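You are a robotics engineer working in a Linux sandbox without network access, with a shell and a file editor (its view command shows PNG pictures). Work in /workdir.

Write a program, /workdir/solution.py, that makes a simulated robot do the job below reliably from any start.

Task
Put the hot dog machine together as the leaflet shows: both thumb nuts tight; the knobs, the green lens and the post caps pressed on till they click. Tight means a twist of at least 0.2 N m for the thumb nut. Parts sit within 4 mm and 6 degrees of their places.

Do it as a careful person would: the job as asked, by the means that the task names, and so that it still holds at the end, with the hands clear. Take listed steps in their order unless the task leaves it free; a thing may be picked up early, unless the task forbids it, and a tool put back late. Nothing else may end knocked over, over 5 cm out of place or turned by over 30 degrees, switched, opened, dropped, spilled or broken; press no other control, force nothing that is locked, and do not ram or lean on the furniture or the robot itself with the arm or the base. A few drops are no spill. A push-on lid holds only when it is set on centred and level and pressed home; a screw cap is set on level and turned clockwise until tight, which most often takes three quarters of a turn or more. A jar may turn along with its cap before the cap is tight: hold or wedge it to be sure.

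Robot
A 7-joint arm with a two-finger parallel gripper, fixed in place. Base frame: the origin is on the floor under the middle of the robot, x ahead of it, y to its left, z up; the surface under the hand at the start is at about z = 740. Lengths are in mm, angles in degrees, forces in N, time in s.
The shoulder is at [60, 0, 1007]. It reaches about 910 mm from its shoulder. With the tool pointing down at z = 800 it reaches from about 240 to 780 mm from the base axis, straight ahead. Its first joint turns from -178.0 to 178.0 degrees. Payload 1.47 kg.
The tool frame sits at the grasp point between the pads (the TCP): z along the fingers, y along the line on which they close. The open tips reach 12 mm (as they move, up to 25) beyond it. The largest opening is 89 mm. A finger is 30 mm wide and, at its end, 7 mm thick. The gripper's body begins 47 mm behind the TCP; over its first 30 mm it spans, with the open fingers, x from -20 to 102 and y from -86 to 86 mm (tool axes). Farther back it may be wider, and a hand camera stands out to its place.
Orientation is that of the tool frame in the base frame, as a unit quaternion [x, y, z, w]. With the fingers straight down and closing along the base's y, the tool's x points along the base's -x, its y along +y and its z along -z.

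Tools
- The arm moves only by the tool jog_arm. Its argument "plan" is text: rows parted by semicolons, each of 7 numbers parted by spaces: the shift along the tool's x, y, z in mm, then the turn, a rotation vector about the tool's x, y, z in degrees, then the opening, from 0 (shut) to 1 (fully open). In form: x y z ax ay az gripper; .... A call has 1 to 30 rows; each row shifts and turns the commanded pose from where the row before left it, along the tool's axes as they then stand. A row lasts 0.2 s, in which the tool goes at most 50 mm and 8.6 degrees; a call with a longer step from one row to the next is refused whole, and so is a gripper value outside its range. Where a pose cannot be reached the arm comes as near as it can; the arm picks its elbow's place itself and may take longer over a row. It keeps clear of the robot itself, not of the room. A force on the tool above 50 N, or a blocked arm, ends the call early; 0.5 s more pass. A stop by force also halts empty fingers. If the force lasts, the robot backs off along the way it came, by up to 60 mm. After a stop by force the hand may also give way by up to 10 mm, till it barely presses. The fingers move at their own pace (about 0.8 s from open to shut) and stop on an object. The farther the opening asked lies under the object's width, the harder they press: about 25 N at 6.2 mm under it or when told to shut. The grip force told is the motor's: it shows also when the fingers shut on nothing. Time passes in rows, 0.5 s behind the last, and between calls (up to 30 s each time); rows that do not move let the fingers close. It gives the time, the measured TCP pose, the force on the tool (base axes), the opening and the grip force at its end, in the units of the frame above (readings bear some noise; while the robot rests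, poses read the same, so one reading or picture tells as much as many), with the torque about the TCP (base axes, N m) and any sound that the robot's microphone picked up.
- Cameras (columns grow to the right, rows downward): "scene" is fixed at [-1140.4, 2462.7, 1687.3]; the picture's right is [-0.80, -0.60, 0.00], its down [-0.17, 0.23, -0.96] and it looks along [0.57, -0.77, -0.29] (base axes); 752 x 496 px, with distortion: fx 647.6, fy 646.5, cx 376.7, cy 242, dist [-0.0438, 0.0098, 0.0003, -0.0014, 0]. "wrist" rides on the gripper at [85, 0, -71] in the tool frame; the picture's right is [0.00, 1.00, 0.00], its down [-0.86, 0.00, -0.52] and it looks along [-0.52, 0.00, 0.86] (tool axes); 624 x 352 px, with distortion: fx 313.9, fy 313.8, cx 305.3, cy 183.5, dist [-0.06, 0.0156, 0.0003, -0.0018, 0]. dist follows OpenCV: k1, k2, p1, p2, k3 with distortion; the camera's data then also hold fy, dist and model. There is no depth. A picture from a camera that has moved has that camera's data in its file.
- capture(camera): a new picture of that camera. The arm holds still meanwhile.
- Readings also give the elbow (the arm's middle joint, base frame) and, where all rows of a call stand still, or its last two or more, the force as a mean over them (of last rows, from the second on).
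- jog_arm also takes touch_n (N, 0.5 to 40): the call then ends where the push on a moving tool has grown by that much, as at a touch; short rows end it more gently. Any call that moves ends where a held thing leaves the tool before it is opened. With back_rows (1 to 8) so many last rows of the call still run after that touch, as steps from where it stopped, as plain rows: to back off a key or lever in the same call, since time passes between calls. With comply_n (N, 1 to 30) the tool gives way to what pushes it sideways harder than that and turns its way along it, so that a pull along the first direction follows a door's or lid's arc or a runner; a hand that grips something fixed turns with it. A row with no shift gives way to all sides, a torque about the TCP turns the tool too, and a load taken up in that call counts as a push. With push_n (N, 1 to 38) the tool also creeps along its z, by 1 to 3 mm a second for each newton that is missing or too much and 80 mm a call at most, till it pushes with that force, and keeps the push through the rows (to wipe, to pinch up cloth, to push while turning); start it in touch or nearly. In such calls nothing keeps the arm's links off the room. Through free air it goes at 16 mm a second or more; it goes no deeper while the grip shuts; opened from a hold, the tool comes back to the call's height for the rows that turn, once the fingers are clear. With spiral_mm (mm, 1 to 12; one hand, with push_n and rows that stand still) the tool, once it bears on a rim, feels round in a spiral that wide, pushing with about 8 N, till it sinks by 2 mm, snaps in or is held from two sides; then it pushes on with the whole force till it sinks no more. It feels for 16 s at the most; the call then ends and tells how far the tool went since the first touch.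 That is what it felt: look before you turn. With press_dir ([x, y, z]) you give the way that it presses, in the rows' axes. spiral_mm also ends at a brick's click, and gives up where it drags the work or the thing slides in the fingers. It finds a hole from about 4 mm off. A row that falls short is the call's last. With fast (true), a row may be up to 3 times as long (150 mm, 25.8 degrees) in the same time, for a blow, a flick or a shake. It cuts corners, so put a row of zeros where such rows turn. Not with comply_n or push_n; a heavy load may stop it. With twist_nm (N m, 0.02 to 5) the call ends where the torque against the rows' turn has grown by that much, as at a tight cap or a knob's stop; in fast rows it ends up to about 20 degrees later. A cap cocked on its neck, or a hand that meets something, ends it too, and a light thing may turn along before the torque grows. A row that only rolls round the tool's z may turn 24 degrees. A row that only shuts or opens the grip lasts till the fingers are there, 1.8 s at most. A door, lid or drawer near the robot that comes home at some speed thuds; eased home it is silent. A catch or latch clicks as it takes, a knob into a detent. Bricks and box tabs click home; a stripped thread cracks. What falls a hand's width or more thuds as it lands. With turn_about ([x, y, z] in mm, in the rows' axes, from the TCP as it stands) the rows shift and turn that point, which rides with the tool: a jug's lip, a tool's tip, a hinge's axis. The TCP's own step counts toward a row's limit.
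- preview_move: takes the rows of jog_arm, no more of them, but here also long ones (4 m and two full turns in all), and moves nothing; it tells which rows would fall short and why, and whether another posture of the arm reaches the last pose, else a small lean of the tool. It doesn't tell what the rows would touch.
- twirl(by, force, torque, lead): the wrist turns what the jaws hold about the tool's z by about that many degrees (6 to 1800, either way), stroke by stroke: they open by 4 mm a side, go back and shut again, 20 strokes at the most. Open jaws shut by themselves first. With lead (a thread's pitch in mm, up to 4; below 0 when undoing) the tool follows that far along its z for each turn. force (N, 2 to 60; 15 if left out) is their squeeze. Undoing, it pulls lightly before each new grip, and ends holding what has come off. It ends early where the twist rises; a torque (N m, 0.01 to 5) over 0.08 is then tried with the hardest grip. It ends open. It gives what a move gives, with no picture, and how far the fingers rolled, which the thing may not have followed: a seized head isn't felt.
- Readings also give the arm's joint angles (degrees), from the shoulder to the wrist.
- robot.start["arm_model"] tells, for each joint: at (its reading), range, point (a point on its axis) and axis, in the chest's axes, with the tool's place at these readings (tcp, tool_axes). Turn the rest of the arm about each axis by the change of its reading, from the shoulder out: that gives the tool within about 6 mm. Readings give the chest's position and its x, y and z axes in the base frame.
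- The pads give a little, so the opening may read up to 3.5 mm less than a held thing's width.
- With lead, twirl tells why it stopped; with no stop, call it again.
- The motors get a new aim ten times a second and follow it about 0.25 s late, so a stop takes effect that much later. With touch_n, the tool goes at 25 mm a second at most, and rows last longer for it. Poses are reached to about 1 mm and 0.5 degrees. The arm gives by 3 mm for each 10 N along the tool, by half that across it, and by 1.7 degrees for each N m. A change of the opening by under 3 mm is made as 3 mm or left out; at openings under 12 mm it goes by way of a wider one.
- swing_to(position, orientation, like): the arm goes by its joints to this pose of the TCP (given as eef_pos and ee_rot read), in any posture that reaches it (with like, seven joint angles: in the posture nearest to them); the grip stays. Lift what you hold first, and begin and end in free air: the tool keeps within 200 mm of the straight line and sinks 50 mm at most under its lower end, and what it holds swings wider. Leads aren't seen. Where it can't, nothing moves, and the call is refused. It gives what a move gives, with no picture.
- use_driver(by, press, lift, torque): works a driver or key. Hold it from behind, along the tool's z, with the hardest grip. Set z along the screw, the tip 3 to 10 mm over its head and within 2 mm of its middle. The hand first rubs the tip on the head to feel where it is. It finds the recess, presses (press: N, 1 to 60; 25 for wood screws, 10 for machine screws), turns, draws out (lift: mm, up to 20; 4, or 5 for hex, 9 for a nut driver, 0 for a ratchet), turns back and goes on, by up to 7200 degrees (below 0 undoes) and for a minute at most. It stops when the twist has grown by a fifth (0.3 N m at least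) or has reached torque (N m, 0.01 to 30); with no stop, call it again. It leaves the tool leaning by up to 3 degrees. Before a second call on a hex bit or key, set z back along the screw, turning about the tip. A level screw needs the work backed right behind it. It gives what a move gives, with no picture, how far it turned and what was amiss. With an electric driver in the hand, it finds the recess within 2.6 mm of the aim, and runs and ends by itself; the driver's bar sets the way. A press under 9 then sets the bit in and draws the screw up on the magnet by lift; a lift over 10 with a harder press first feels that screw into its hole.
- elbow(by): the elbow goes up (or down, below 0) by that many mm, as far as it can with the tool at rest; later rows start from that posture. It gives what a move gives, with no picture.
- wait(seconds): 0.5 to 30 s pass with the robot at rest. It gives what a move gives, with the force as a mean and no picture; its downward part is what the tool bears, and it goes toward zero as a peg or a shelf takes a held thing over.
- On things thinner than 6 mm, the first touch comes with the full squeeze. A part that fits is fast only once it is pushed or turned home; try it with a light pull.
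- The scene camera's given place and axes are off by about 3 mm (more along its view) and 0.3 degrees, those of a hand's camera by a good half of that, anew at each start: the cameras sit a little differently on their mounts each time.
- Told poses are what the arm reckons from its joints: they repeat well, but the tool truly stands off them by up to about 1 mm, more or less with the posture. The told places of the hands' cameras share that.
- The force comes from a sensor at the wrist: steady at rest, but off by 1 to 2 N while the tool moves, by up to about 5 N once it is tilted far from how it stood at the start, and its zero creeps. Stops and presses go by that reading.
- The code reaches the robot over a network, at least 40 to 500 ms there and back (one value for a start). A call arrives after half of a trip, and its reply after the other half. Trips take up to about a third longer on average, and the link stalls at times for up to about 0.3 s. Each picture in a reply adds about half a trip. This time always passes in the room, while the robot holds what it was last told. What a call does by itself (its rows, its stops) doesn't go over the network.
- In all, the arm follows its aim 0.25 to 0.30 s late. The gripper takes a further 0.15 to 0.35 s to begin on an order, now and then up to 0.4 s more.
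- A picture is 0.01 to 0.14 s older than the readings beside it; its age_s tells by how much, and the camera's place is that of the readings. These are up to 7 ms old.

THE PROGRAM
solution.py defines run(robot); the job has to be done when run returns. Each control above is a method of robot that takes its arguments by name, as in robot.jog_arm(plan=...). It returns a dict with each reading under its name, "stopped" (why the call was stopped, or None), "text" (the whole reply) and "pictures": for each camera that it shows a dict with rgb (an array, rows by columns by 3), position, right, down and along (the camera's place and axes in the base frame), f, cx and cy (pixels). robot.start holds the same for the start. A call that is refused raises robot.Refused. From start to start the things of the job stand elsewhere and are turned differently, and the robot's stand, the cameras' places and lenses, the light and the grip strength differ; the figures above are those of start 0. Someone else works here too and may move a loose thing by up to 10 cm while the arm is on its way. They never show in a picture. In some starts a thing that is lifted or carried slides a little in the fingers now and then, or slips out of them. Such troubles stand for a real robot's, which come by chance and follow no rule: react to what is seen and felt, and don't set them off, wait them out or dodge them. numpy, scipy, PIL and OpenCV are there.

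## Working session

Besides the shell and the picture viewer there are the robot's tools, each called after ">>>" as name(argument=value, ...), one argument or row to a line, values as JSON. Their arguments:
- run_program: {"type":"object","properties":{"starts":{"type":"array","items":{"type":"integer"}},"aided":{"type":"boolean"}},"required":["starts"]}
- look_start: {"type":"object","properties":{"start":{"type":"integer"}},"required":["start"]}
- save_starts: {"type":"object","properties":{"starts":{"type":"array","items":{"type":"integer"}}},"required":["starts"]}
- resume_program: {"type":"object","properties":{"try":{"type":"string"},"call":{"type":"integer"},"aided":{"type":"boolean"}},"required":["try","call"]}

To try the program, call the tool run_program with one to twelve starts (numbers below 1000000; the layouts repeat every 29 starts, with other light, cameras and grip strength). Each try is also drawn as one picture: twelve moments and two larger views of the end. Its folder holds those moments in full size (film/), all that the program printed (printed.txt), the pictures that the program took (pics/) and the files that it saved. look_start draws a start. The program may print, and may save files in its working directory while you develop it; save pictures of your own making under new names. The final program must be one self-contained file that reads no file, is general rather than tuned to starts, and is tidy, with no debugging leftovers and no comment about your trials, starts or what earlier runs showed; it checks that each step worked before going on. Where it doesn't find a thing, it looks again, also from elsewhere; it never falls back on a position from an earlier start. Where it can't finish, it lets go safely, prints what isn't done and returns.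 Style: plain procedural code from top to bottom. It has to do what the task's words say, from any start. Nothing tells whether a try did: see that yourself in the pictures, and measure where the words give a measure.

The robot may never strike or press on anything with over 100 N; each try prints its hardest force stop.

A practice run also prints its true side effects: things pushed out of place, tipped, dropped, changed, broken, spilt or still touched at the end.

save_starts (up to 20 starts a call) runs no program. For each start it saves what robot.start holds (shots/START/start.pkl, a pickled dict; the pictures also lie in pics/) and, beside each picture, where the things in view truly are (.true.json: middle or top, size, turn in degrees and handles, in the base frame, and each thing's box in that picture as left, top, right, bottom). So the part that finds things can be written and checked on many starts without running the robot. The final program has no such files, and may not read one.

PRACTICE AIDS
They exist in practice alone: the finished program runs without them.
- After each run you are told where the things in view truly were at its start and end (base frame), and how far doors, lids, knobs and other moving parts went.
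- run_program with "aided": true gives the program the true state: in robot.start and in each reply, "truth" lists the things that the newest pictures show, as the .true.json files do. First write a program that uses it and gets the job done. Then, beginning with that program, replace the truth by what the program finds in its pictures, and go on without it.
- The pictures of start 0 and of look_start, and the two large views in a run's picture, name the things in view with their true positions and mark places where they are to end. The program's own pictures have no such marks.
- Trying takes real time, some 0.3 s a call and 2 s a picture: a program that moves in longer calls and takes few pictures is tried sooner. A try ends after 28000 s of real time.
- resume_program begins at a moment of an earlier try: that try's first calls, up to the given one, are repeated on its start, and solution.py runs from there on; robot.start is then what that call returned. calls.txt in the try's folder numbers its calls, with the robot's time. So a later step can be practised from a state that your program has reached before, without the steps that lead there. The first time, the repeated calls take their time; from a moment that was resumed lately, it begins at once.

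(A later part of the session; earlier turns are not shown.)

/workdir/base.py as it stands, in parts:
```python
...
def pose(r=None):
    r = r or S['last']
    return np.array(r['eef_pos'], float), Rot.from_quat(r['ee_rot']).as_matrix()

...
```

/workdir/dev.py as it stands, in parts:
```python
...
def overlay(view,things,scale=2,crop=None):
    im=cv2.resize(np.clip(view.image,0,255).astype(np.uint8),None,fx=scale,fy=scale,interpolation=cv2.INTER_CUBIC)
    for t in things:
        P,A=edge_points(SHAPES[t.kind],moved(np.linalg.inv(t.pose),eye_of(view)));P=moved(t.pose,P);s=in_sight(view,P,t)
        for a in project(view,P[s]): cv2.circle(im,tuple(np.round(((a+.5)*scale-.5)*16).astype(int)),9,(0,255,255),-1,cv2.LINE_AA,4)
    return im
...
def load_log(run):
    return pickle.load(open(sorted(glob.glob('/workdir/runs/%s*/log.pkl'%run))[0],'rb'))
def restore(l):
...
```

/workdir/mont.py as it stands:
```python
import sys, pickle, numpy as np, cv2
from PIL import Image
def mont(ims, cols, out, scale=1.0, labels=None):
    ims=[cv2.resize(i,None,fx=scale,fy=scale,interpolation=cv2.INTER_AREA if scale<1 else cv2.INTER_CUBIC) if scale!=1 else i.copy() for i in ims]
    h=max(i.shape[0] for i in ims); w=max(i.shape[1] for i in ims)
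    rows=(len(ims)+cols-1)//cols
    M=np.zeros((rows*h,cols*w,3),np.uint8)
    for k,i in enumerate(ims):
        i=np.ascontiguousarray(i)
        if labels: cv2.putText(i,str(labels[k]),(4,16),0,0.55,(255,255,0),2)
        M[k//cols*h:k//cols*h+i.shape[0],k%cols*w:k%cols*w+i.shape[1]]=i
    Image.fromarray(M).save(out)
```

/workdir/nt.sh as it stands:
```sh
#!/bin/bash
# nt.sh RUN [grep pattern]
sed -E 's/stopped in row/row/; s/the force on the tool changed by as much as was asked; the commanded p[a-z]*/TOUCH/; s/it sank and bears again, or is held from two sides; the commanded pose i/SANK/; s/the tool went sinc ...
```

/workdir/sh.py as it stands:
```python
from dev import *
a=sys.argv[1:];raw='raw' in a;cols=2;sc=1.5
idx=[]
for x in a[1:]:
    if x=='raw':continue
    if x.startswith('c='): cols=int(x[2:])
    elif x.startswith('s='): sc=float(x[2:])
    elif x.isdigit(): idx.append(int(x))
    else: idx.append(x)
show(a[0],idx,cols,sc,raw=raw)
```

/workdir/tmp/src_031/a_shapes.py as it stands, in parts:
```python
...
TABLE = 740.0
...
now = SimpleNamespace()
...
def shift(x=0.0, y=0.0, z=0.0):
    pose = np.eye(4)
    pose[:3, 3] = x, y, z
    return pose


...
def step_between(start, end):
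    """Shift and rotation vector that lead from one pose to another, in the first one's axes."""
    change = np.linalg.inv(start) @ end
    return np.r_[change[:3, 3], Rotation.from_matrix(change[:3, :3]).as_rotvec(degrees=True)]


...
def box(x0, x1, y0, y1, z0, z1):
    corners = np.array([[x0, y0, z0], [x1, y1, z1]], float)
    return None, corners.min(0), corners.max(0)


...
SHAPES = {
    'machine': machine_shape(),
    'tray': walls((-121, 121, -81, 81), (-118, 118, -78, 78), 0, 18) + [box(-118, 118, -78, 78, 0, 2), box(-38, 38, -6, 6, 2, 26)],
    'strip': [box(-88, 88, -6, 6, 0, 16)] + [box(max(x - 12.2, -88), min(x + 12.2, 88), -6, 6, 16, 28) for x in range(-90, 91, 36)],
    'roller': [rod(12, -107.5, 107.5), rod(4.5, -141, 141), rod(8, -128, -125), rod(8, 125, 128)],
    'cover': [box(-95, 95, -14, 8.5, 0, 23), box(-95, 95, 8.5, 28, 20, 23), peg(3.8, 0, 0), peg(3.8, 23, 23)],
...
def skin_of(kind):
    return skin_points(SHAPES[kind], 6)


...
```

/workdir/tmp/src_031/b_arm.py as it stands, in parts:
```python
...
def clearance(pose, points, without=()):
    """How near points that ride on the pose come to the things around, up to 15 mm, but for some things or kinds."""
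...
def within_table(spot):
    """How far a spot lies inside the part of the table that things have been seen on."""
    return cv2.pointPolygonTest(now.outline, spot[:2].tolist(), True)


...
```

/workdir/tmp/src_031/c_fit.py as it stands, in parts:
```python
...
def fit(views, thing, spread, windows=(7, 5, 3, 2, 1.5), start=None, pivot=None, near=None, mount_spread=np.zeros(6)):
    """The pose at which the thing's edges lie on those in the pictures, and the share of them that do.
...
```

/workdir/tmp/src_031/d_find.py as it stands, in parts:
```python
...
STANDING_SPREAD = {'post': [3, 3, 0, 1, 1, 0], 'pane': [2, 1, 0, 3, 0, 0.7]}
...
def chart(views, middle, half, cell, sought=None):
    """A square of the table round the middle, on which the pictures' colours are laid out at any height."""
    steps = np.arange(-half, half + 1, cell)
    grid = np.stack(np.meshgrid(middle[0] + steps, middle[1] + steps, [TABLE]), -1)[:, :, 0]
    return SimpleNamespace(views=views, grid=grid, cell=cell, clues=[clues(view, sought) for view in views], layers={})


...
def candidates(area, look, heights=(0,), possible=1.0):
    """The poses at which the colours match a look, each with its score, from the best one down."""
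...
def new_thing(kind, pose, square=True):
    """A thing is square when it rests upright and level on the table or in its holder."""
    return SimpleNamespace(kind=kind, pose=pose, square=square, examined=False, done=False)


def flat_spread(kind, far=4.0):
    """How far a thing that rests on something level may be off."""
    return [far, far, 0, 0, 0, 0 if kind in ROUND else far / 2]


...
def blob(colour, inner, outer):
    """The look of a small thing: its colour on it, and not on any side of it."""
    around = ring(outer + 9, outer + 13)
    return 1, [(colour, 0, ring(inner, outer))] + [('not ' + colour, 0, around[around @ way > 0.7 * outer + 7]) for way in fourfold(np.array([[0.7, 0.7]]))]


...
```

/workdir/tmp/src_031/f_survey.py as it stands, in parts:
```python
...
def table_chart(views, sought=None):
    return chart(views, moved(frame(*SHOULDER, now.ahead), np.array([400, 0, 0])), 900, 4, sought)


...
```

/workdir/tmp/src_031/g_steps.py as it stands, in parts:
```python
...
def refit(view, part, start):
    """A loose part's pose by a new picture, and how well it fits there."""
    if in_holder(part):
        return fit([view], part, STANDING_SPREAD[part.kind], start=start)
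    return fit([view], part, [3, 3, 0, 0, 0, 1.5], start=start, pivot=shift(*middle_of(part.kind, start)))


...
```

View /workdir/tmp/a.png

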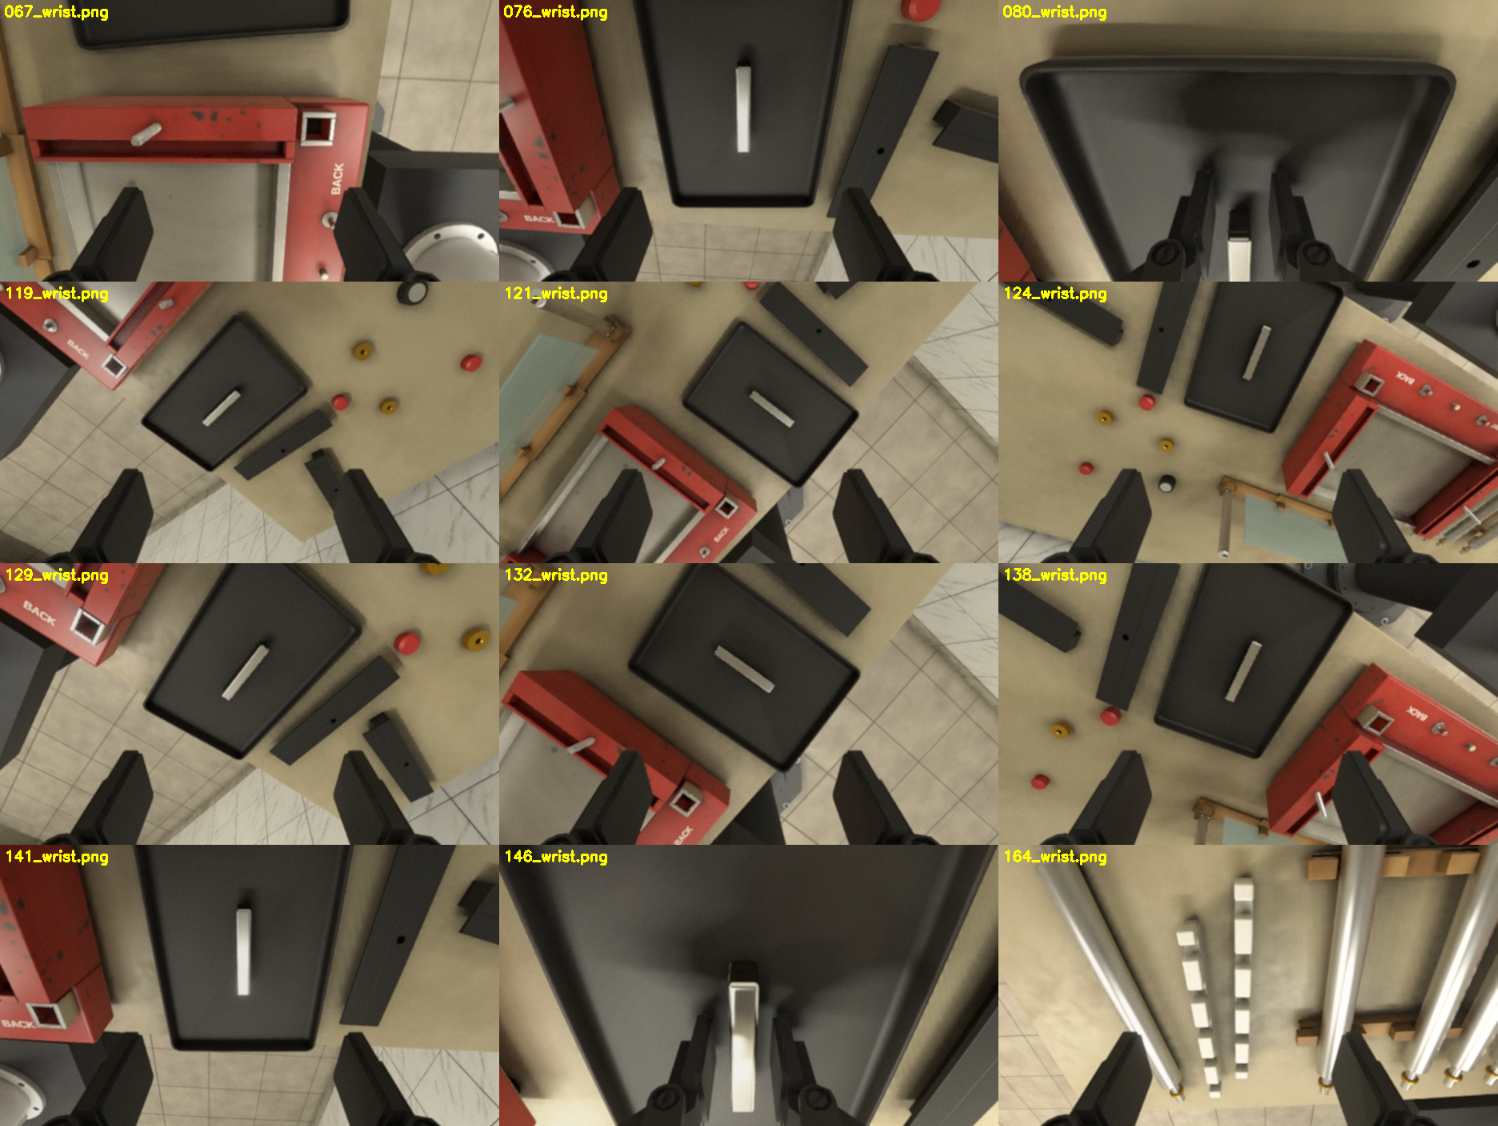

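>>> run_program(
  starts=[136],
  aided=true,
)

```text
start 136: the program ran to its end; ended at 191 s after 74 calls; force stops 0; side effects: none; picture: runs/033_start136/film.png
truly, at the start (base frame, mm): hot dog machine middle [343.0, -37.0, 800.0], turned -89.0 degrees; grease tray middle [357.0, -333.0, 753.0], turned -175.0 degrees; steel roller middle [385.0, 357.0, 764.0], turned 0.0 degrees; steel roller middle [364.0, 535.0, 752.0], turned -171.0 degrees; steel roller middle [385.0, 271.0, 764.0], turned 0.0 degrees; steel roller middle [385.0, 225.0, 764.0], turned 0.0 degrees; steel roller middle [385.0, 181.0, 764.0], turned 0.0 degrees; bearing strip middle [362.0, 435.0, 754.0], turned 86.0 degrees; bearing cover middle [330.0, -463.0, 751.0], turned -90.0 degrees; guard post middle [581.0, 108.0, 823.0], turned 89.0 degrees; bearing strip middle [335.0, 470.0, 754.0], turned -90.0 degrees; bearing cover middle [345.0, -619.0, 751.0], turned -10.0 degrees; guard post middle [572.0, -266.0, 823.0], turned -91.0 degrees; guard pane middle [579.0, -79.0, 804.0], turned -91.0 degrees; thumb nut middle [515.0, -523.0, 747.0], turned -168.0 degrees; heat knob middle [756.0, -424.0, 750.0], turned 42.0 degrees
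truly, at the end (base frame, mm): hot dog machine middle [343.0, -37.0, 800.0], turned -89.0 degrees; grease tray middle [377.0, -37.0, 803.0], turned 92.0 degrees; steel roller middle [385.0, 357.0, 764.0], turned 0.0 degrees; steel roller middle [364.0, 535.0, 752.0], turned -171.0 degrees; steel roller middle [385.0, 271.0, 764.0], turned 0.0 degrees; steel roller middle [385.0, 225.0, 764.0], turned 0.0 degrees; steel roller middle [385.0, 181.0, 764.0], turned 0.0 degrees; bearing strip middle [362.0, 435.0, 754.0], turned 86.0 degrees; bearing cover middle [330.0, -463.0, 751.0], turned -90.0 degrees; guard post middle [581.0, 108.0, 823.0], turned 89.0 degrees; bearing strip middle [335.0, 470.0, 754.0], turned -90.0 degrees; bearing cover middle [345.0, -619.0, 751.0], turned -10.0 degrees; guard post middle [572.0, -266.0, 823.0], turned -91.0 degrees; guard pane middle [579.0, -79.0, 804.0], turned -91.0 degrees; heat knob middle [756.0, -424.0, 750.0], turned 42.0 degrees; lamp lens middle [654.0, 148.0, 747.0], turned -31.0 degrees
Trouble: enough
Not done: strip, strip, roller, roller, roller, roller, roller, cover, cover, nut, nut, lens, knob, knob, post, post, pane, cap, cap
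done 1 calls 74 pics 20 cpu 80
```

```bash
cd /workdir && python3 - <<'E'
import glob,re,collections,numpy as np
D=collections.defaultdict(list)
for f in sorted(glob.glob('runs/02[567]_start*/notes.txt')):
    L=open(f).read().split('\n');cur=None
    for i,l in enumerate(L):
        m=re.search(r'== (\w+) at',l)
        if m: cur=m.group(1);qs={};
        m=re.search(r'fit refit (\w+) v(\d+) \[(.*)\] q([\d.]+)',l)
        if m and cur: qs.setdefault(int(m.group(2)),float(m.group(4)))
        if cur and ('held ' in l or 'MISHAP' in l):
            ok='held ' in l
            for j,(v,q) in enumerate(sorted(qs.items())):
                last=j==len(qs)-1
                D[cur,j,ok or not last or 'not where' not in l].append(q)
            cur=None
for k in sorted(D):
    a=np.sort(D[k]);print(k,len(a),a[:7] if k[2] else a[::-1][:9],np.median(a).round(2))
E
```

```text
('cap', 0, True) 28 [0.8  0.82 0.82 0.84 0.85 0.87 0.89] 0.96
('cap', 1, False) 1 [0.] 0.0
('cap', 1, True) 27 [0.65 0.67 0.72 0.76 0.83 0.83 0.84] 0.9
('cover', 0, False) 2 [0.72 0.62] 0.67
('cover', 0, True) 43 [0.66 0.67 0.68 0.74 0.74 0.76 0.81] 0.93
('cover', 1, False) 1 [0.] 0.0
('cover', 1, True) 41 [0.65 0.72 0.75 0.81 0.84 0.85 0.85] 0.98
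('knob', 0, False) 1 [0.1] 0.1
('knob', 0, True) 37 [0.9  0.9  0.9  0.94 0.94 0.95 0.95] 1.04
('knob', 1, True) 37 [0.42 0.51 0.56 0.62 0.68 0.74 0.75] 0.94
('lens', 0, True) 18 [0.77 0.77 0.8  0.81 0.81 0.82 0.82] 0.83
('lens', 1, True) 18 [0.46 0.51 0.61 0.62 0.63 0.71 0.72] 0.78
('nut', 0, True) 42 [0.51 0.62 0.76 0.77 0.79 0.79 0.79] 0.88
('nut', 1, False) 1 [0.09] 0.09
('nut', 1, True) 41 [0.47 0.65 0.73 0.77 0.84 0.84 0.84] 0.92
('pane', 0, True) 15 [0.52 0.72 0.72 0.72 0.77 0.8  0.81] 0.9
('pane', 1, True) 15 [0.42 0.45 0.48 0.49 0.49 0.63 0.74] 0.83
('post', 0, False) 2 [0.49 0.3 ] 0.4
('post', 0, True) 72 [0.35 0.37 0.38 0.43 0.58 0.59 0.71] 0.84
('post', 1, False) 1 [0.39] 0.39
('post', 1, True) 71 [0.31 0.31 0.32 0.6  0.66 0.66 0.69] 0.85
('roller', 0, True) 101 [0.44 0.51 0.52 0.54 0.54 0.57 0.57] 0.78
('roller', 1, False) 5 [0.29 0.29 0.25 0.25 0.22] 0.25
('roller', 1, True) 40 [0.31 0.31 0.31 0.32 0.32 0.33 0.36] 0.8
('strip', 0, False) 1 [0.66] 0.66
('strip', 0, True) 47 [0.33 0.61 0.64 0.65 0.72 0.73 0.78] 0.89
('strip', 1, False) 2 [0.28 0.02] 0.15
('strip', 1, True) 45 [0.51 0.58 0.59 0.65 0.65 0.66 0.68] 0.73
('tray', 0, True) 19 [0.74 0.83 0.83 0.91 0.92 0.92 0.92] 0.97
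('tray', 1, False) 1 [0.] 0.0
('tray', 1, True) 18 [0.44 0.65 0.67 0.7  0.72 0.75 0.75] 0.77
```

```bash
cd /workdir && export OMP_NUM_THREADS=1 && cat runs/032_start136/pics/080_wrist.json | cut -c1-600 && cat > t56.py <<'E'
from dev import *
L=load_log('033_start136');l=L[19];v=restore(l);print(l['tag'])
tray=[t for t in now.things if t.kind=='tray'][0]
print(refit(v,tray,tray.pose)[1])
v.image=cv2.GaussianBlur(cv2.imread('runs/032_start136/pics/080_wrist.png')[...,::-1].astype(np.float32),(0,0),0.6)
for x in range(-100,101,10):
    t=time.time();p,q=refit(v,tray,tray.pose@shift(x));print(x,round(q,2),step_between(tray.pose,p),round(time.time()-t,2))
E
python3 t56.py
```

```text
{"position": [444.3, -323.8, 843.2], "right": [0.1017, -0.9948, 0.001], "down": [-0.8507, -0.0864, 0.5186], "along": [-0.5158, -0.0536, -0.8551], "f": 313.9, "cx": 305.3, "cy": 183.5, "fy": 313.8, "dist": [-0.06, 0.0156, 0.0003, -0.0018, 0], "model": "radial", "age_s": 0.046}
pick_up/pick_up tray
0.7146753955264593
-100 0.28 [-99.84   1.03   0.     0.     0.    -0.04] 0.09
-90 0.29 [-90.57   1.06   0.     0.     0.    -0.05] 0.09
-80 0.34 [-79.48   1.34   0.     0.     0.    -0.21] 0.09
-70 0.37 [-69.99   1.56   0.     0.     0.    -0.32] 0.09
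-60 0.51 [-60.56   1.39   0.     0.     0.    -0.18] 0.1
-50 0.53 [-49.64   1.04   0.     0.     0.     0.06] 0.1
-40 0.38 [-39.21   1.44   0.     0.     0.    -0.41] 0.1
-30 0.6 [-28.99   1.29   0.     0.     0.    -0.24] 0.08
-20 0.61 [-21.77   1.24   0.     0.     0.    -0.2 ] 0.09
-10 0.59 [-10.57   1.25   0.     0.     0.    -0.25] 0.09
0 0.44 [1.01 1.01 0.   0.   0.   0.05] 0.09
10 0.49 [10.12  0.99  0.    0.    0.    0.13] 0.09
20 0.49 [20.9   1.02  0.    0.    0.    0.07] 0.09
30 0.5 [29.08  1.04  0.    0.    0.    0.13] 0.09
40 0.47 [40.52  1.11  0.    0.    0.    0.19] 0.09
50 0.47 [49.82  1.17  0.    0.    0.    0.2 ] 0.09
60 0.43 [59.95  1.19  0.    0.    0.    0.17] 0.09
70 0.47 [70.66  1.23  0.    0.    0.    0.2 ] 0.09
80 0.47 [81.72  1.14  0.    0.    0.    0.12] 0.08
90 0.5 [90.66  1.28  0.    0.    0.    0.19] 0.08
100 0.48 [97.12  1.26  0.    0.    0.    0.17] 0.08
```

```bash
cd /workdir && export OMP_NUM_THREADS=1 && python3 sh.py 028_start113 69 70 71 90 91 92 s=1.2 c=2 && ./nt.sh 028_start113 'examine|==|MISHAP|truth|DROP' 190 | head -30
```

```text
422 1184 == post at [ 604. -186. 748.] cost 9.8 open 34 roll 109 -122 lean 0 0 fit_part
424 1186 !! MISHAP the post is not where it was tool [ 604. -187. 955.] open 49.5
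495 1378 examine post [801. -0. 876.] v19 False q0.00
505 1405 examine post [818. 19. 860.] v22 False q0.00
515 1434 examine post [847. -49. 876.] v25 False q0.00
523 1457 examine post [ 396. -162. 851.] v28 False q0.00
596 1660 examine post [239. 113. 776.] v55 False q0.10
606 1686 examine post [ 251. -144. 873.] v58 False q0.14
616 1713 examine post [238. 113. 773.] v61 False q0.33
626 1739 examine post [ 271. -103. 893.] v64 False q0.14
626 1739 == post at [604. 188. 748.] cost 11.7 open 34 roll -109 -122 lean 0 0 fit_part
637 1763 @@ DROP post step 11/25 [466. 248. 783.]
640 1767 !! MISHAP forced drop tool [428. 243. 975.] open 0.0
722 1963 examine post [447. 350. 749.] v90 True [447. 350. 749.] yaw 92 tilt 90 False q0.70
722 1963 truth [([445.0, 349.0, 753.0], 93.0, 86)]
722 1963 == post at [450. 275. 749.] cost 41.1 open 34 roll 39 -147 lean 30 60 fit_part
728 1979 !! MISHAP the fingers met something beside the post tool [447. 387. 775.] open 34.0
802 2163 examine post [447. 350. 749.] v115 True [447. 350. 749.] yaw 92 tilt 90 False q0.72
802 2163 truth [([445.0, 349.0, 753.0], 93.0, 86)]
802 2163 == post at [450. 275. 749.] cost 39.9 open 34 roll 39 108 lean 30 60 fit_part
809 2179 !! MISHAP the fingers met something beside the post tool [444. 388. 775.] open 34.0
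888 2362 examine post [446. 351. 751.] v140 True [448. 351. 749.] yaw 92 tilt 90 False q0.70
888 2362 truth [([446.0, 350.0, 753.0], 93.0, 86)]
888 2362 == post at [450. 276. 749.] cost 42.2 open 34 roll 38 162 lean 30 60 fit_part
895 2378 !! MISHAP the fingers met something beside the post tool [448. 387. 775.] open 33.7
963 2548 examine post [448. 351. 749.] v162 True [447. 350. 749.] yaw 93 tilt 90 False q0.84
963 2548 truth [([446.0, 350.0, 753.0], 93.0, 86)]
963 2548 == post at [450. 276. 749.] cost 43.1 open 34 roll 39 108 lean 30 60 fit_part
970 2565 !! MISHAP the fingers met something beside the post tool [445. 388. 775.] open 34.0
1048 2758 examine post [447. 352. 749.] v187 True [448. 351. 749.] yaw 91 tilt 90 False q0.69
```

View /workdir/tmp/a.png

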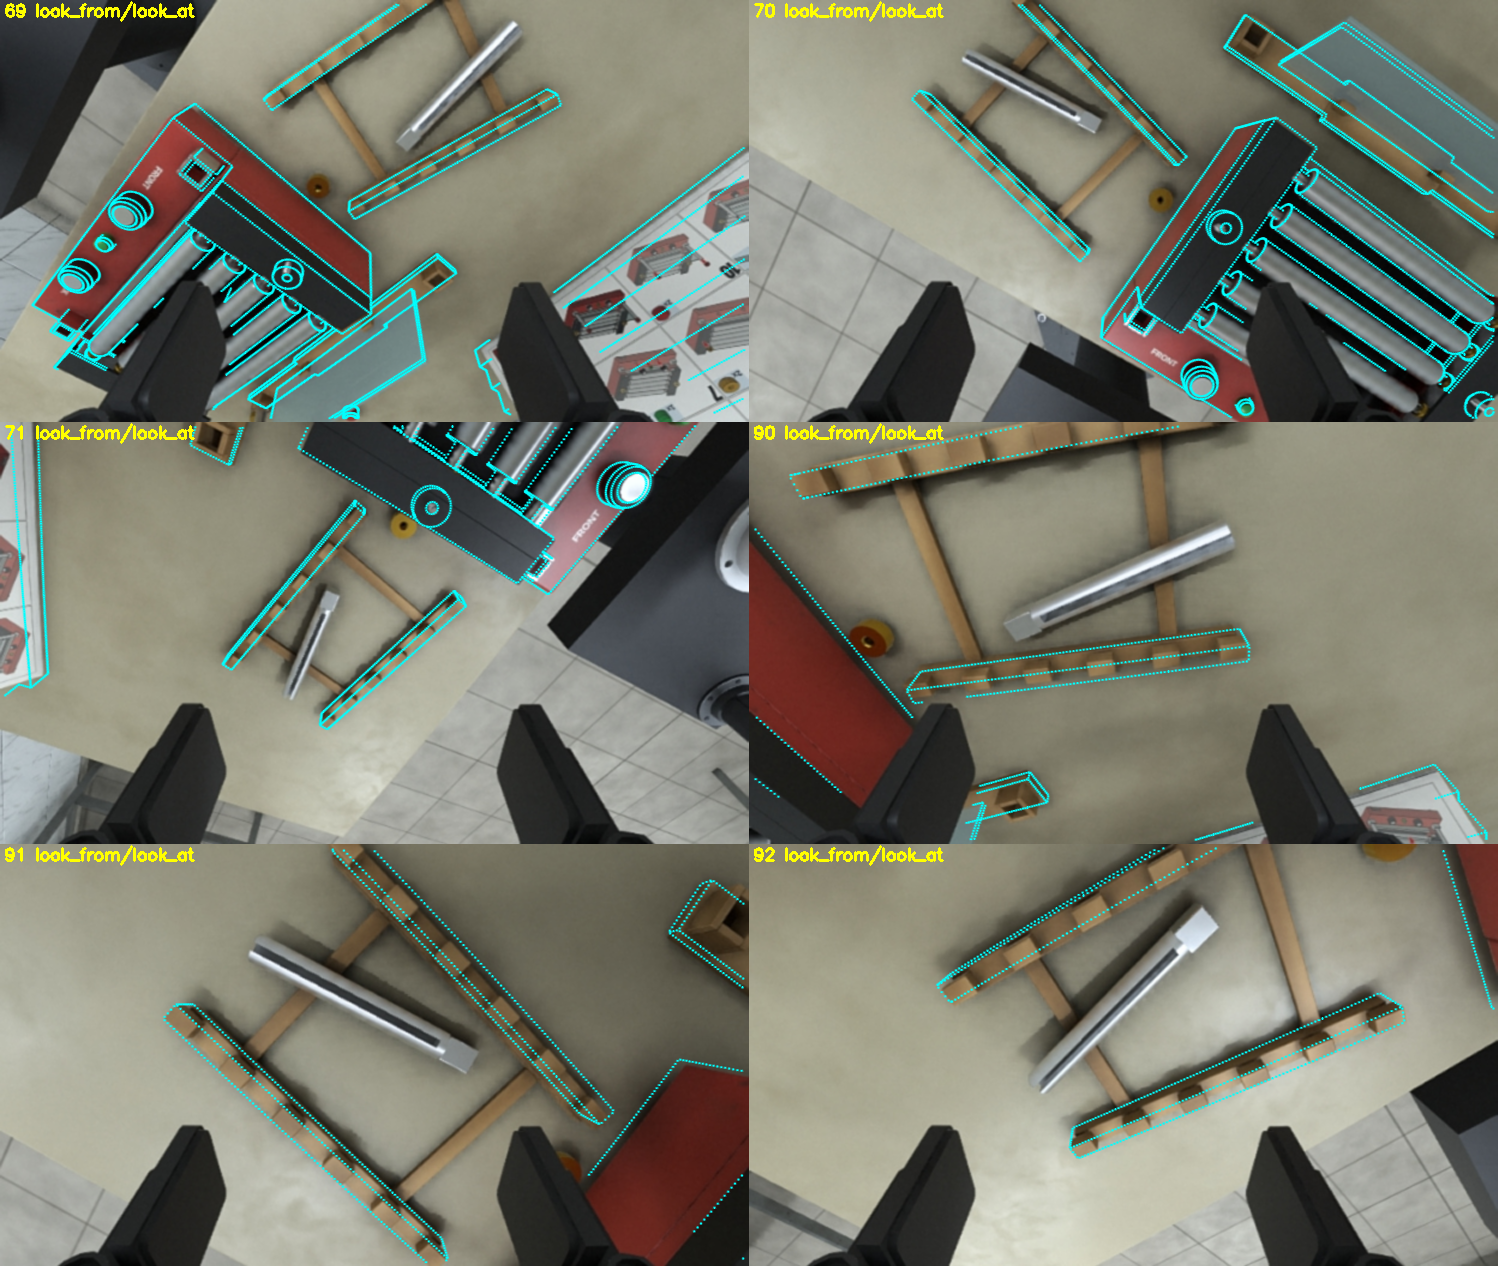

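```bash
cd /workdir && export OMP_NUM_THREADS=1 && cat > t57.py <<'E'
from dev import *
L=load_log('028_start113');vs=[restore(l) for l in L[69:72]+L[90:93]]
rack=[t for t in now.things if t.kind=='rack'][0];hold=[t for t in now.things if t.kind=='holder'][0]
def mk(y,w,h): return [box(s*66,s*78,-119,119,0,12) for s in(-1,1)]+[box(s*66,s*78,t-8,t+8,12,23) for s in(-1,1) for t in np.linspace(-111,111,6)]+[box(-66,66,s*y-w,s*y+w,0,h) for s in(-1,1)]
SHAPES['rack']=mk(71,6,6)
rack.pose,q=fit(vs,rack,flat_spread('rack'));print(q)
for y in (69,70,71,72,73):
  print(y,[[round(fit(vs,rack,[.01,0,0,0,0,0],(1.5,))[1],2) for SHAPES['rack'] in [mk(y,w,h)[-2:] for h in (4,6,8)]] for w in (5,6)])
SHAPES['rack']=mk(71,6,6)
SHAPES['holder']=SHAPES['holder']+[box(s*187-14,s*187+14,-14,14,8,28) for s in(-1,1)]+[box(s*85-10,s*85+10,-12,12,8,30) for s in(-1,1)]
vh=[restore(l) for l in L[1:4]+L[69:72]];hold=[t for t in now.things if t.kind=='holder'][0]
hold.pose,q=fit(vh,hold,flat_spread('holder',8));print(q)
mont([overlay(v,[rack],1.2) for v in vs[3:5]]+[overlay(v,[hold],1.2) for v in vh[:3]+vh[4:5]],2,'tmp/a.png',1)
E
python3 t57.py
```

```text
0.48876127973748973
69 [[np.float64(0.38), np.float64(0.43), np.float64(0.5)], [np.float64(0.56), np.float64(0.57), np.float64(0.55)]]
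70 [[np.float64(0.59), np.float64(0.66), np.float64(0.61)], [np.float64(0.56), np.float64(0.69), np.float64(0.63)]]
71 [[np.float64(0.54), np.float64(0.47), np.float64(0.38)], [np.float64(0.67), np.float64(0.61), np.float64(0.5)]]
72 [[np.float64(0.42), np.float64(0.34), np.float64(0.33)], [np.float64(0.5), np.float64(0.3), np.float64(0.28)]]
73 [[np.float64(0.32), np.float64(0.29), np.float64(0.28)], [np.float64(0.26), np.float64(0.29), np.float64(0.33)]]
0.48260309278350516
```

View /workdir/tmp/a.png

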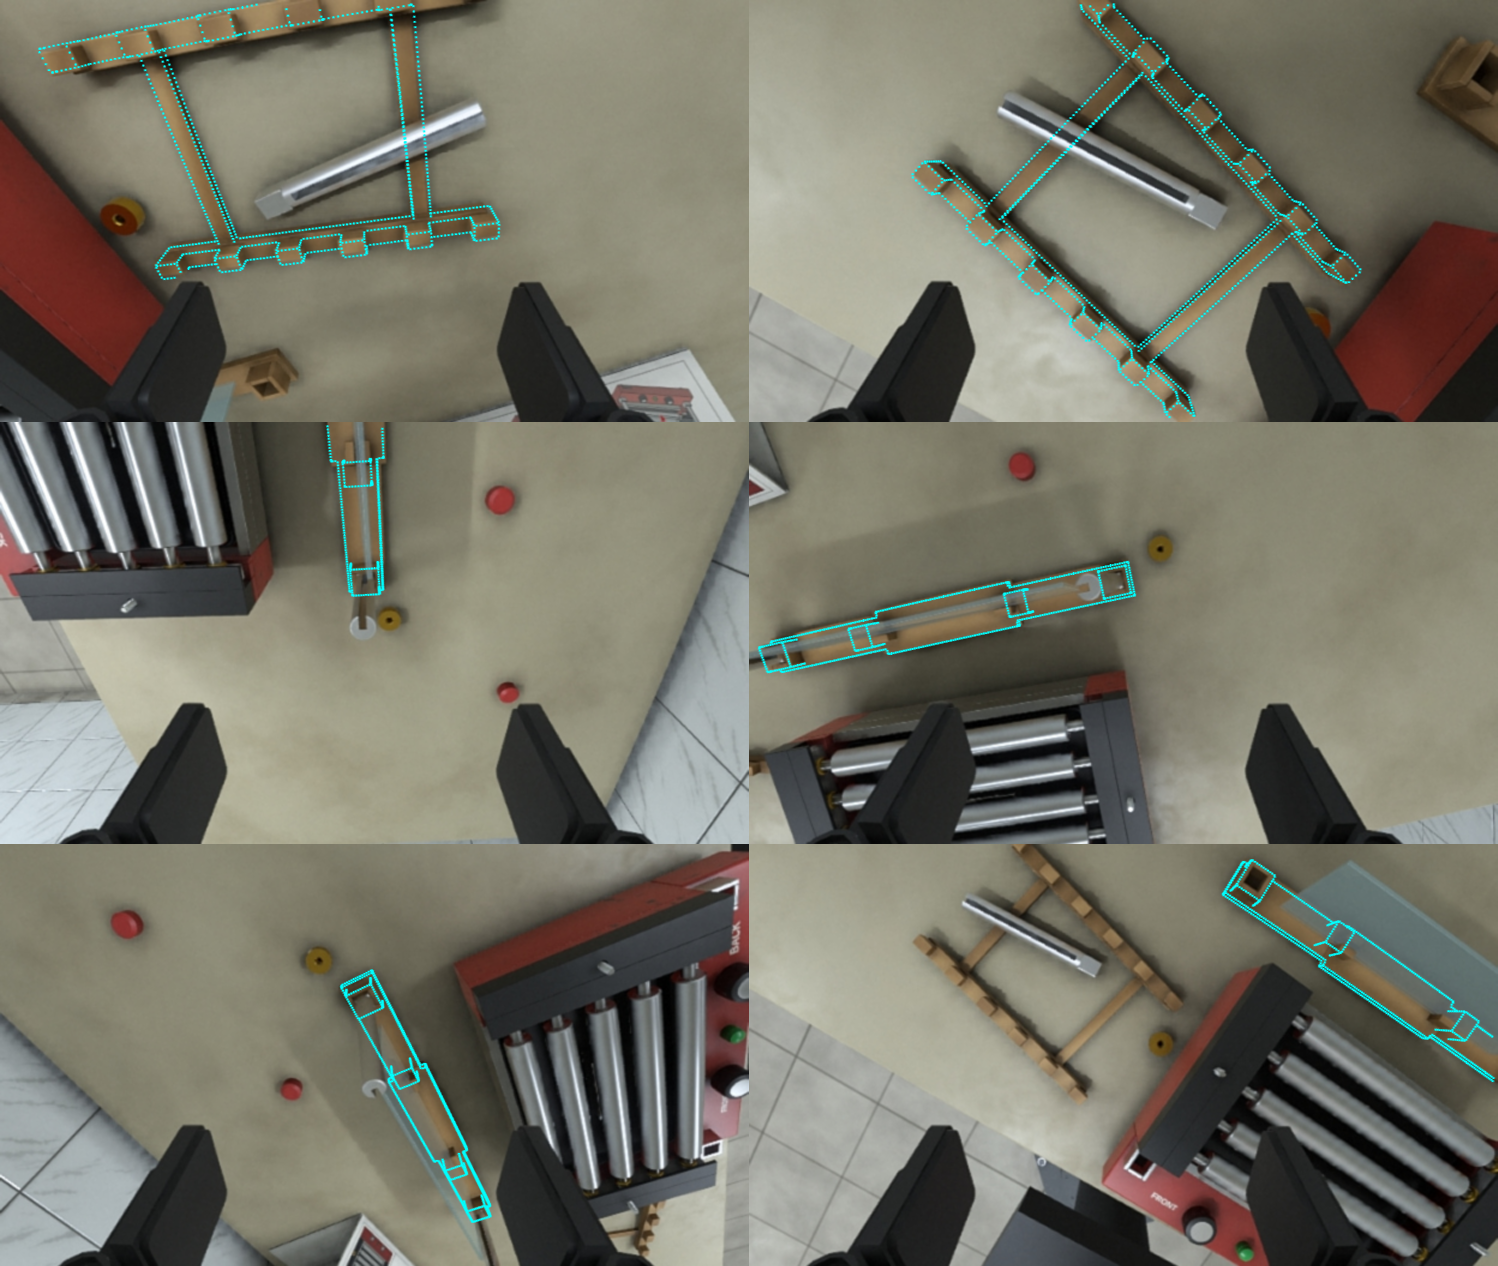

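```bash
cd /workdir && export OMP_NUM_THREADS=1 && cat > t58.py <<'E'
from dev import *
FOOT=(0,8,23,55,108)
def ups(area,n=6):
    out=[]
    for score,top in islice(candidates(area,blob('steel',0,6),[150+f for f in FOOT]),n):
        foot=shift(z=-150)@top
        if score<0.25: break
        ok=within_table(foot[:3,3])>-25 and clearance(foot,skin_of('post'),('holder','rack'))>-4 and (foot[2,3]<TABLE+1 or clearance(foot,np.zeros((1,3)))<6)
        p=new_thing('post',foot);pose,q=fit(area.views,p,STANDING_SPREAD['post'],near=top[:3,3])
        out.append((round(float(score),2),ok,round(float(q),2),pose[:3,3].round().astype(int).tolist()))
    return out
def case(run,i,n,drop=True):
    L=load_log(run);vs=[restore(l) for l in L[i:i+n]]
    if n==9 and i<5:
        restore([l for l in L if l['tag'].endswith('tray')][0]);now.things=[t for t in now.things if t.kind!='post']
    T={tuple(np.round(t['centre'])):t['tilt'] for l in L[i:i+n] for t in l['truth'] or [] if t['name']=='guard post'}
    t=time.time()
    if n==3:
        A=sum(np.eye(3)-np.outer(v.camera[:3,2],v.camera[:3,2]) for v in vs);b=sum((np.eye(3)-np.outer(v.camera[:3,2],v.camera[:3,2]))@v.camera[:3,3] for v in vs)
        area=chart(vs,np.linalg.solve(A,b),300,3,'post')
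    else: area=table_chart(vs,'post')
    print(run,i,L[i]['tag'],[([int(x) for x in k],v) for k,v in T.items()]);[print('    ',o) for o in ups(area)];print('   t',round(time.time()-t,1))
if __name__=='__main__':
  for a in (('027_start107',102,3),('027_start107',117,9),('027_start112',54,3),('028_start113',1,3),('028_start113',69,3),('029_start113',69,3),('031_start105',2,3),('027_start97',2,9),('027_start104',2,9),('027_start108',2,9)): case(*a)
E
python3 t58.py
```

```text
027_start107 102 look_from/look_at  [([260, 109, 870], 0), ([439, -250, 815], 0)]
     (0.91, np.True_, 0.78, [440, -250, 740])
     (0.8, np.False_, 0.31, [294, -138, 763])
     (0.77, np.True_, 0.3, [269, -198, 795])
     (0.72, np.False_, 0.21, [259, -171, 763])
     (0.7, False, 0.07, [273, -238, 763])
     (0.7, np.False_, 0.36, [343, -104, 795])
   t 1.0
027_start107 117 look_round/look_over_table  [([260, 109, 870], 0), ([439, -250, 815], 0)]
     (0.97, np.False_, 0.43, [280, -147, 763])
     (0.95, np.False_, 0.52, [306, 20, 763])
     (0.93, np.False_, 0.46, [291, -165, 795])
     (0.89, np.False_, 0.39, [269, -133, 740])
     (0.88, np.True_, 0.41, [316, -187, 848])
     (0.86, np.False_, 0.47, [286, 119, 795])
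   t 2.5
027_start112 54 look_from/look_at  [([619, 248, 823], 0), ([556, -127, 763], 101)]
     (0.95, np.False_, 0.43, [296, 20, 763])
     (0.95, False, 0.17, [254, -52, 740])
     (0.93, np.False_, 0.35, [294, 39, 740])
     (0.89, False, 0.24, [254, -109, 763])
     (0.87, np.False_, 0.22, [485, -78, 795])
     (0.81, False, 0.28, [296, -57, 848])
   t 1.0
028_start113 1 look_from/look_at  [([605, 187, 823], 0), ([604, -178, 823], 8)]
     (0.77, np.True_, 0.71, [606, -181, 748])
     (0.73, np.True_, 0.15, [791, -20, 740])
     (0.7, False, 0.1, [766, -48, 763])
     (0.68, False, 0.06, [689, -175, 848])
     (0.63, False, 0.1, [790, -318, 763])
     (0.57, np.False_, 0.31, [410, -144, 740])
   t 1.0
028_start113 69 look_from/look_at  [([445, 349, 753], 86), ([604, -178, 823], 8)]
     (0.97, np.True_, 0.49, [372, 79, 795])
     (0.78, np.False_, 0.14, [316, 211, 763])
     (0.76, np.True_, 0.17, [305, 111, 795])
     (0.75, np.False_, 0.32, [349, 75, 763])
     (0.74, False, 0.1, [350, 218, 848])
     (0.72, False, 0.14, [319, 226, 795])
   t 1.0
029_start113 69 look_from/look_at  [([384, 217, 815], 0), ([604, -178, 823], 8)]
     (1.0, np.False_, 0.4, [331, 59, 763])
     (0.91, np.False_, 0.29, [306, 95, 763])
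     (0.9, np.True_, 0.83, [384, 217, 740])
     (0.86, np.True_, 0.35, [321, 75, 795])
     (0.75, False, 0.19, [276, 200, 848])
     (0.75, False, 0.13, [293, 210, 848])
   t 1.0
031_start105 2 look_from/look_at  [([395, 128, 923], 0), ([540, -260, 823], 0)]
     (0.97, np.False_, 0.36, [280, 58, 795])
     (0.86, np.False_, 0.3, [295, 78, 848])
     (0.75, np.False_, 0.32, [298, 5, 795])
     (0.72, False, 0.17, [253, 163, 795])
     (0.71, np.False_, 0.22, [260, 73, 848])
     (0.69, np.False_, 0.27, [246, -24, 740])
   t 1.0
027_start97 2 look_round/look_over_table  [([566, 53, 823], 0), ([543, -320, 823], 0)]
     (0.9, np.False_, 0.32, [314, -33, 740])
     (0.85, False, 0.14, [434, -213, 848])
     (0.84, np.True_, 0.19, [395, -232, 740])
     (0.84, np.False_, 0.32, [323, -120, 763])
     (0.84, np.True_, 0.46, [563, 55, 748])
     (0.82, np.False_, 0.18, [290, -109, 763])
   t 2.5
027_start104 2 look_round/look_over_table  [([605, 278, 823], 0), ([602, -96, 823], 0)]
     (0.89, np.False_, 0.15, [449, 1, 740])
     (0.84, np.False_, 0.13, [334, 125, 763])
     (0.83, False, 0.17, [477, -70, 848])
     (0.82, np.True_, 0.11, [438, 29, 795])
     (0.82, np.False_, 0.22, [362, 45, 740])
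     (0.82, np.False_, 0.29, [369, 129, 763])
   t 2.4
027_start108 2 look_round/look_over_table  [([606, 160, 823], 0), ([600, -214, 823], 0)]
     (0.9, np.True_, 0.05, [488, -112, 795])
     (0.85, np.False_, 0.21, [355, 12, 740])
     (0.83, np.False_, 0.29, [318, 33, 740])
     (0.78, False, 0.17, [456, -177, 848])
     (0.78, False, 0.24, [353, -249, 848])
     (0.78, np.True_, 0.64, [601, -214, 748])
   t 2.6
```

```bash
cd /workdir && export OMP_NUM_THREADS=1 && ./nt.sh 031_start105 'examine|==|MISHAP|truth|DROP' 150 | head -22; python3 sh.py 031_start105 1 2 3 4 80 81 s=1.2 c=2
```

```text
422 1458 == post at [530. 114. 748.] cost 9.6 open 34 roll -102 -117 lean 0 0 fit_part
431 1474 @@ DROP post step 9/20 [401. 131. 882.]
434 1478 !! MISHAP forced drop tool [ 354. 128. 1050.] open 0.0
503 1699 examine post [191. 165. 767.] v20 False q0.22
581 1926 examine post [248. 57. 871.] v47 False q0.30
592 1956 examine post [916. 187. 799.] v50 False q0.17
594 1969 !! MISHAP the arm was stopped on its way tool [ 700. 167. 1041.] open 88.8
598 1978 == post at [ 540. -260. 748.] cost 11.4 open 34 roll 120 -117 lean 0 0 fit_part
705 2252 examine post [639. 523. 749.] v80 True [639. 529. 749.] yaw -87 tilt 90 False q0.63
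705 2252 == stroke [620. 484. 784.] lean 45 [-46. 0. 0.]
788 2492 examine post [640. 519. 747.] v101 True [640. 519. 749.] yaw 93 tilt 90 False q0.69
788 2492 == stroke [615. 564. 784.] lean 45 [-46. 0. 0.]
869 2728 examine post [639. 525. 749.] v122 True [640. 518. 749.] yaw 93 tilt 90 False q0.66
869 2728 == stroke [615. 563. 784.] lean 45 [-46. 0. 0.]
945 2957 examine post [640. 518. 749.] v143 True [639. 527. 749.] yaw -87 tilt 90 False q0.69
945 2957 !! MISHAP there is no way to grip the post tool [585. 465. 898.] open 88.8
1017 3181 examine post [640. 528. 747.] v164 True [639. 528. 749.] yaw -87 tilt 90 False q0.65
1017 3181 !! MISHAP there is no way to grip the post tool [582. 471. 895.] open 88.8
1082 3372 examine post [639. 528. 749.] v185 True [640. 520. 749.] yaw 93 tilt 90 False q0.63
1082 3372 == stroke [615. 564. 784.] lean 45 [-46. 0. 0.]
1156 3606 examine post [638. 539. 749.] v206 True [639. 533. 749.] yaw -87 tilt 90 False q0.65
1156 3606 !! MISHAP there is no way to grip the post tool [574. 475. 897.] open 88.8
```

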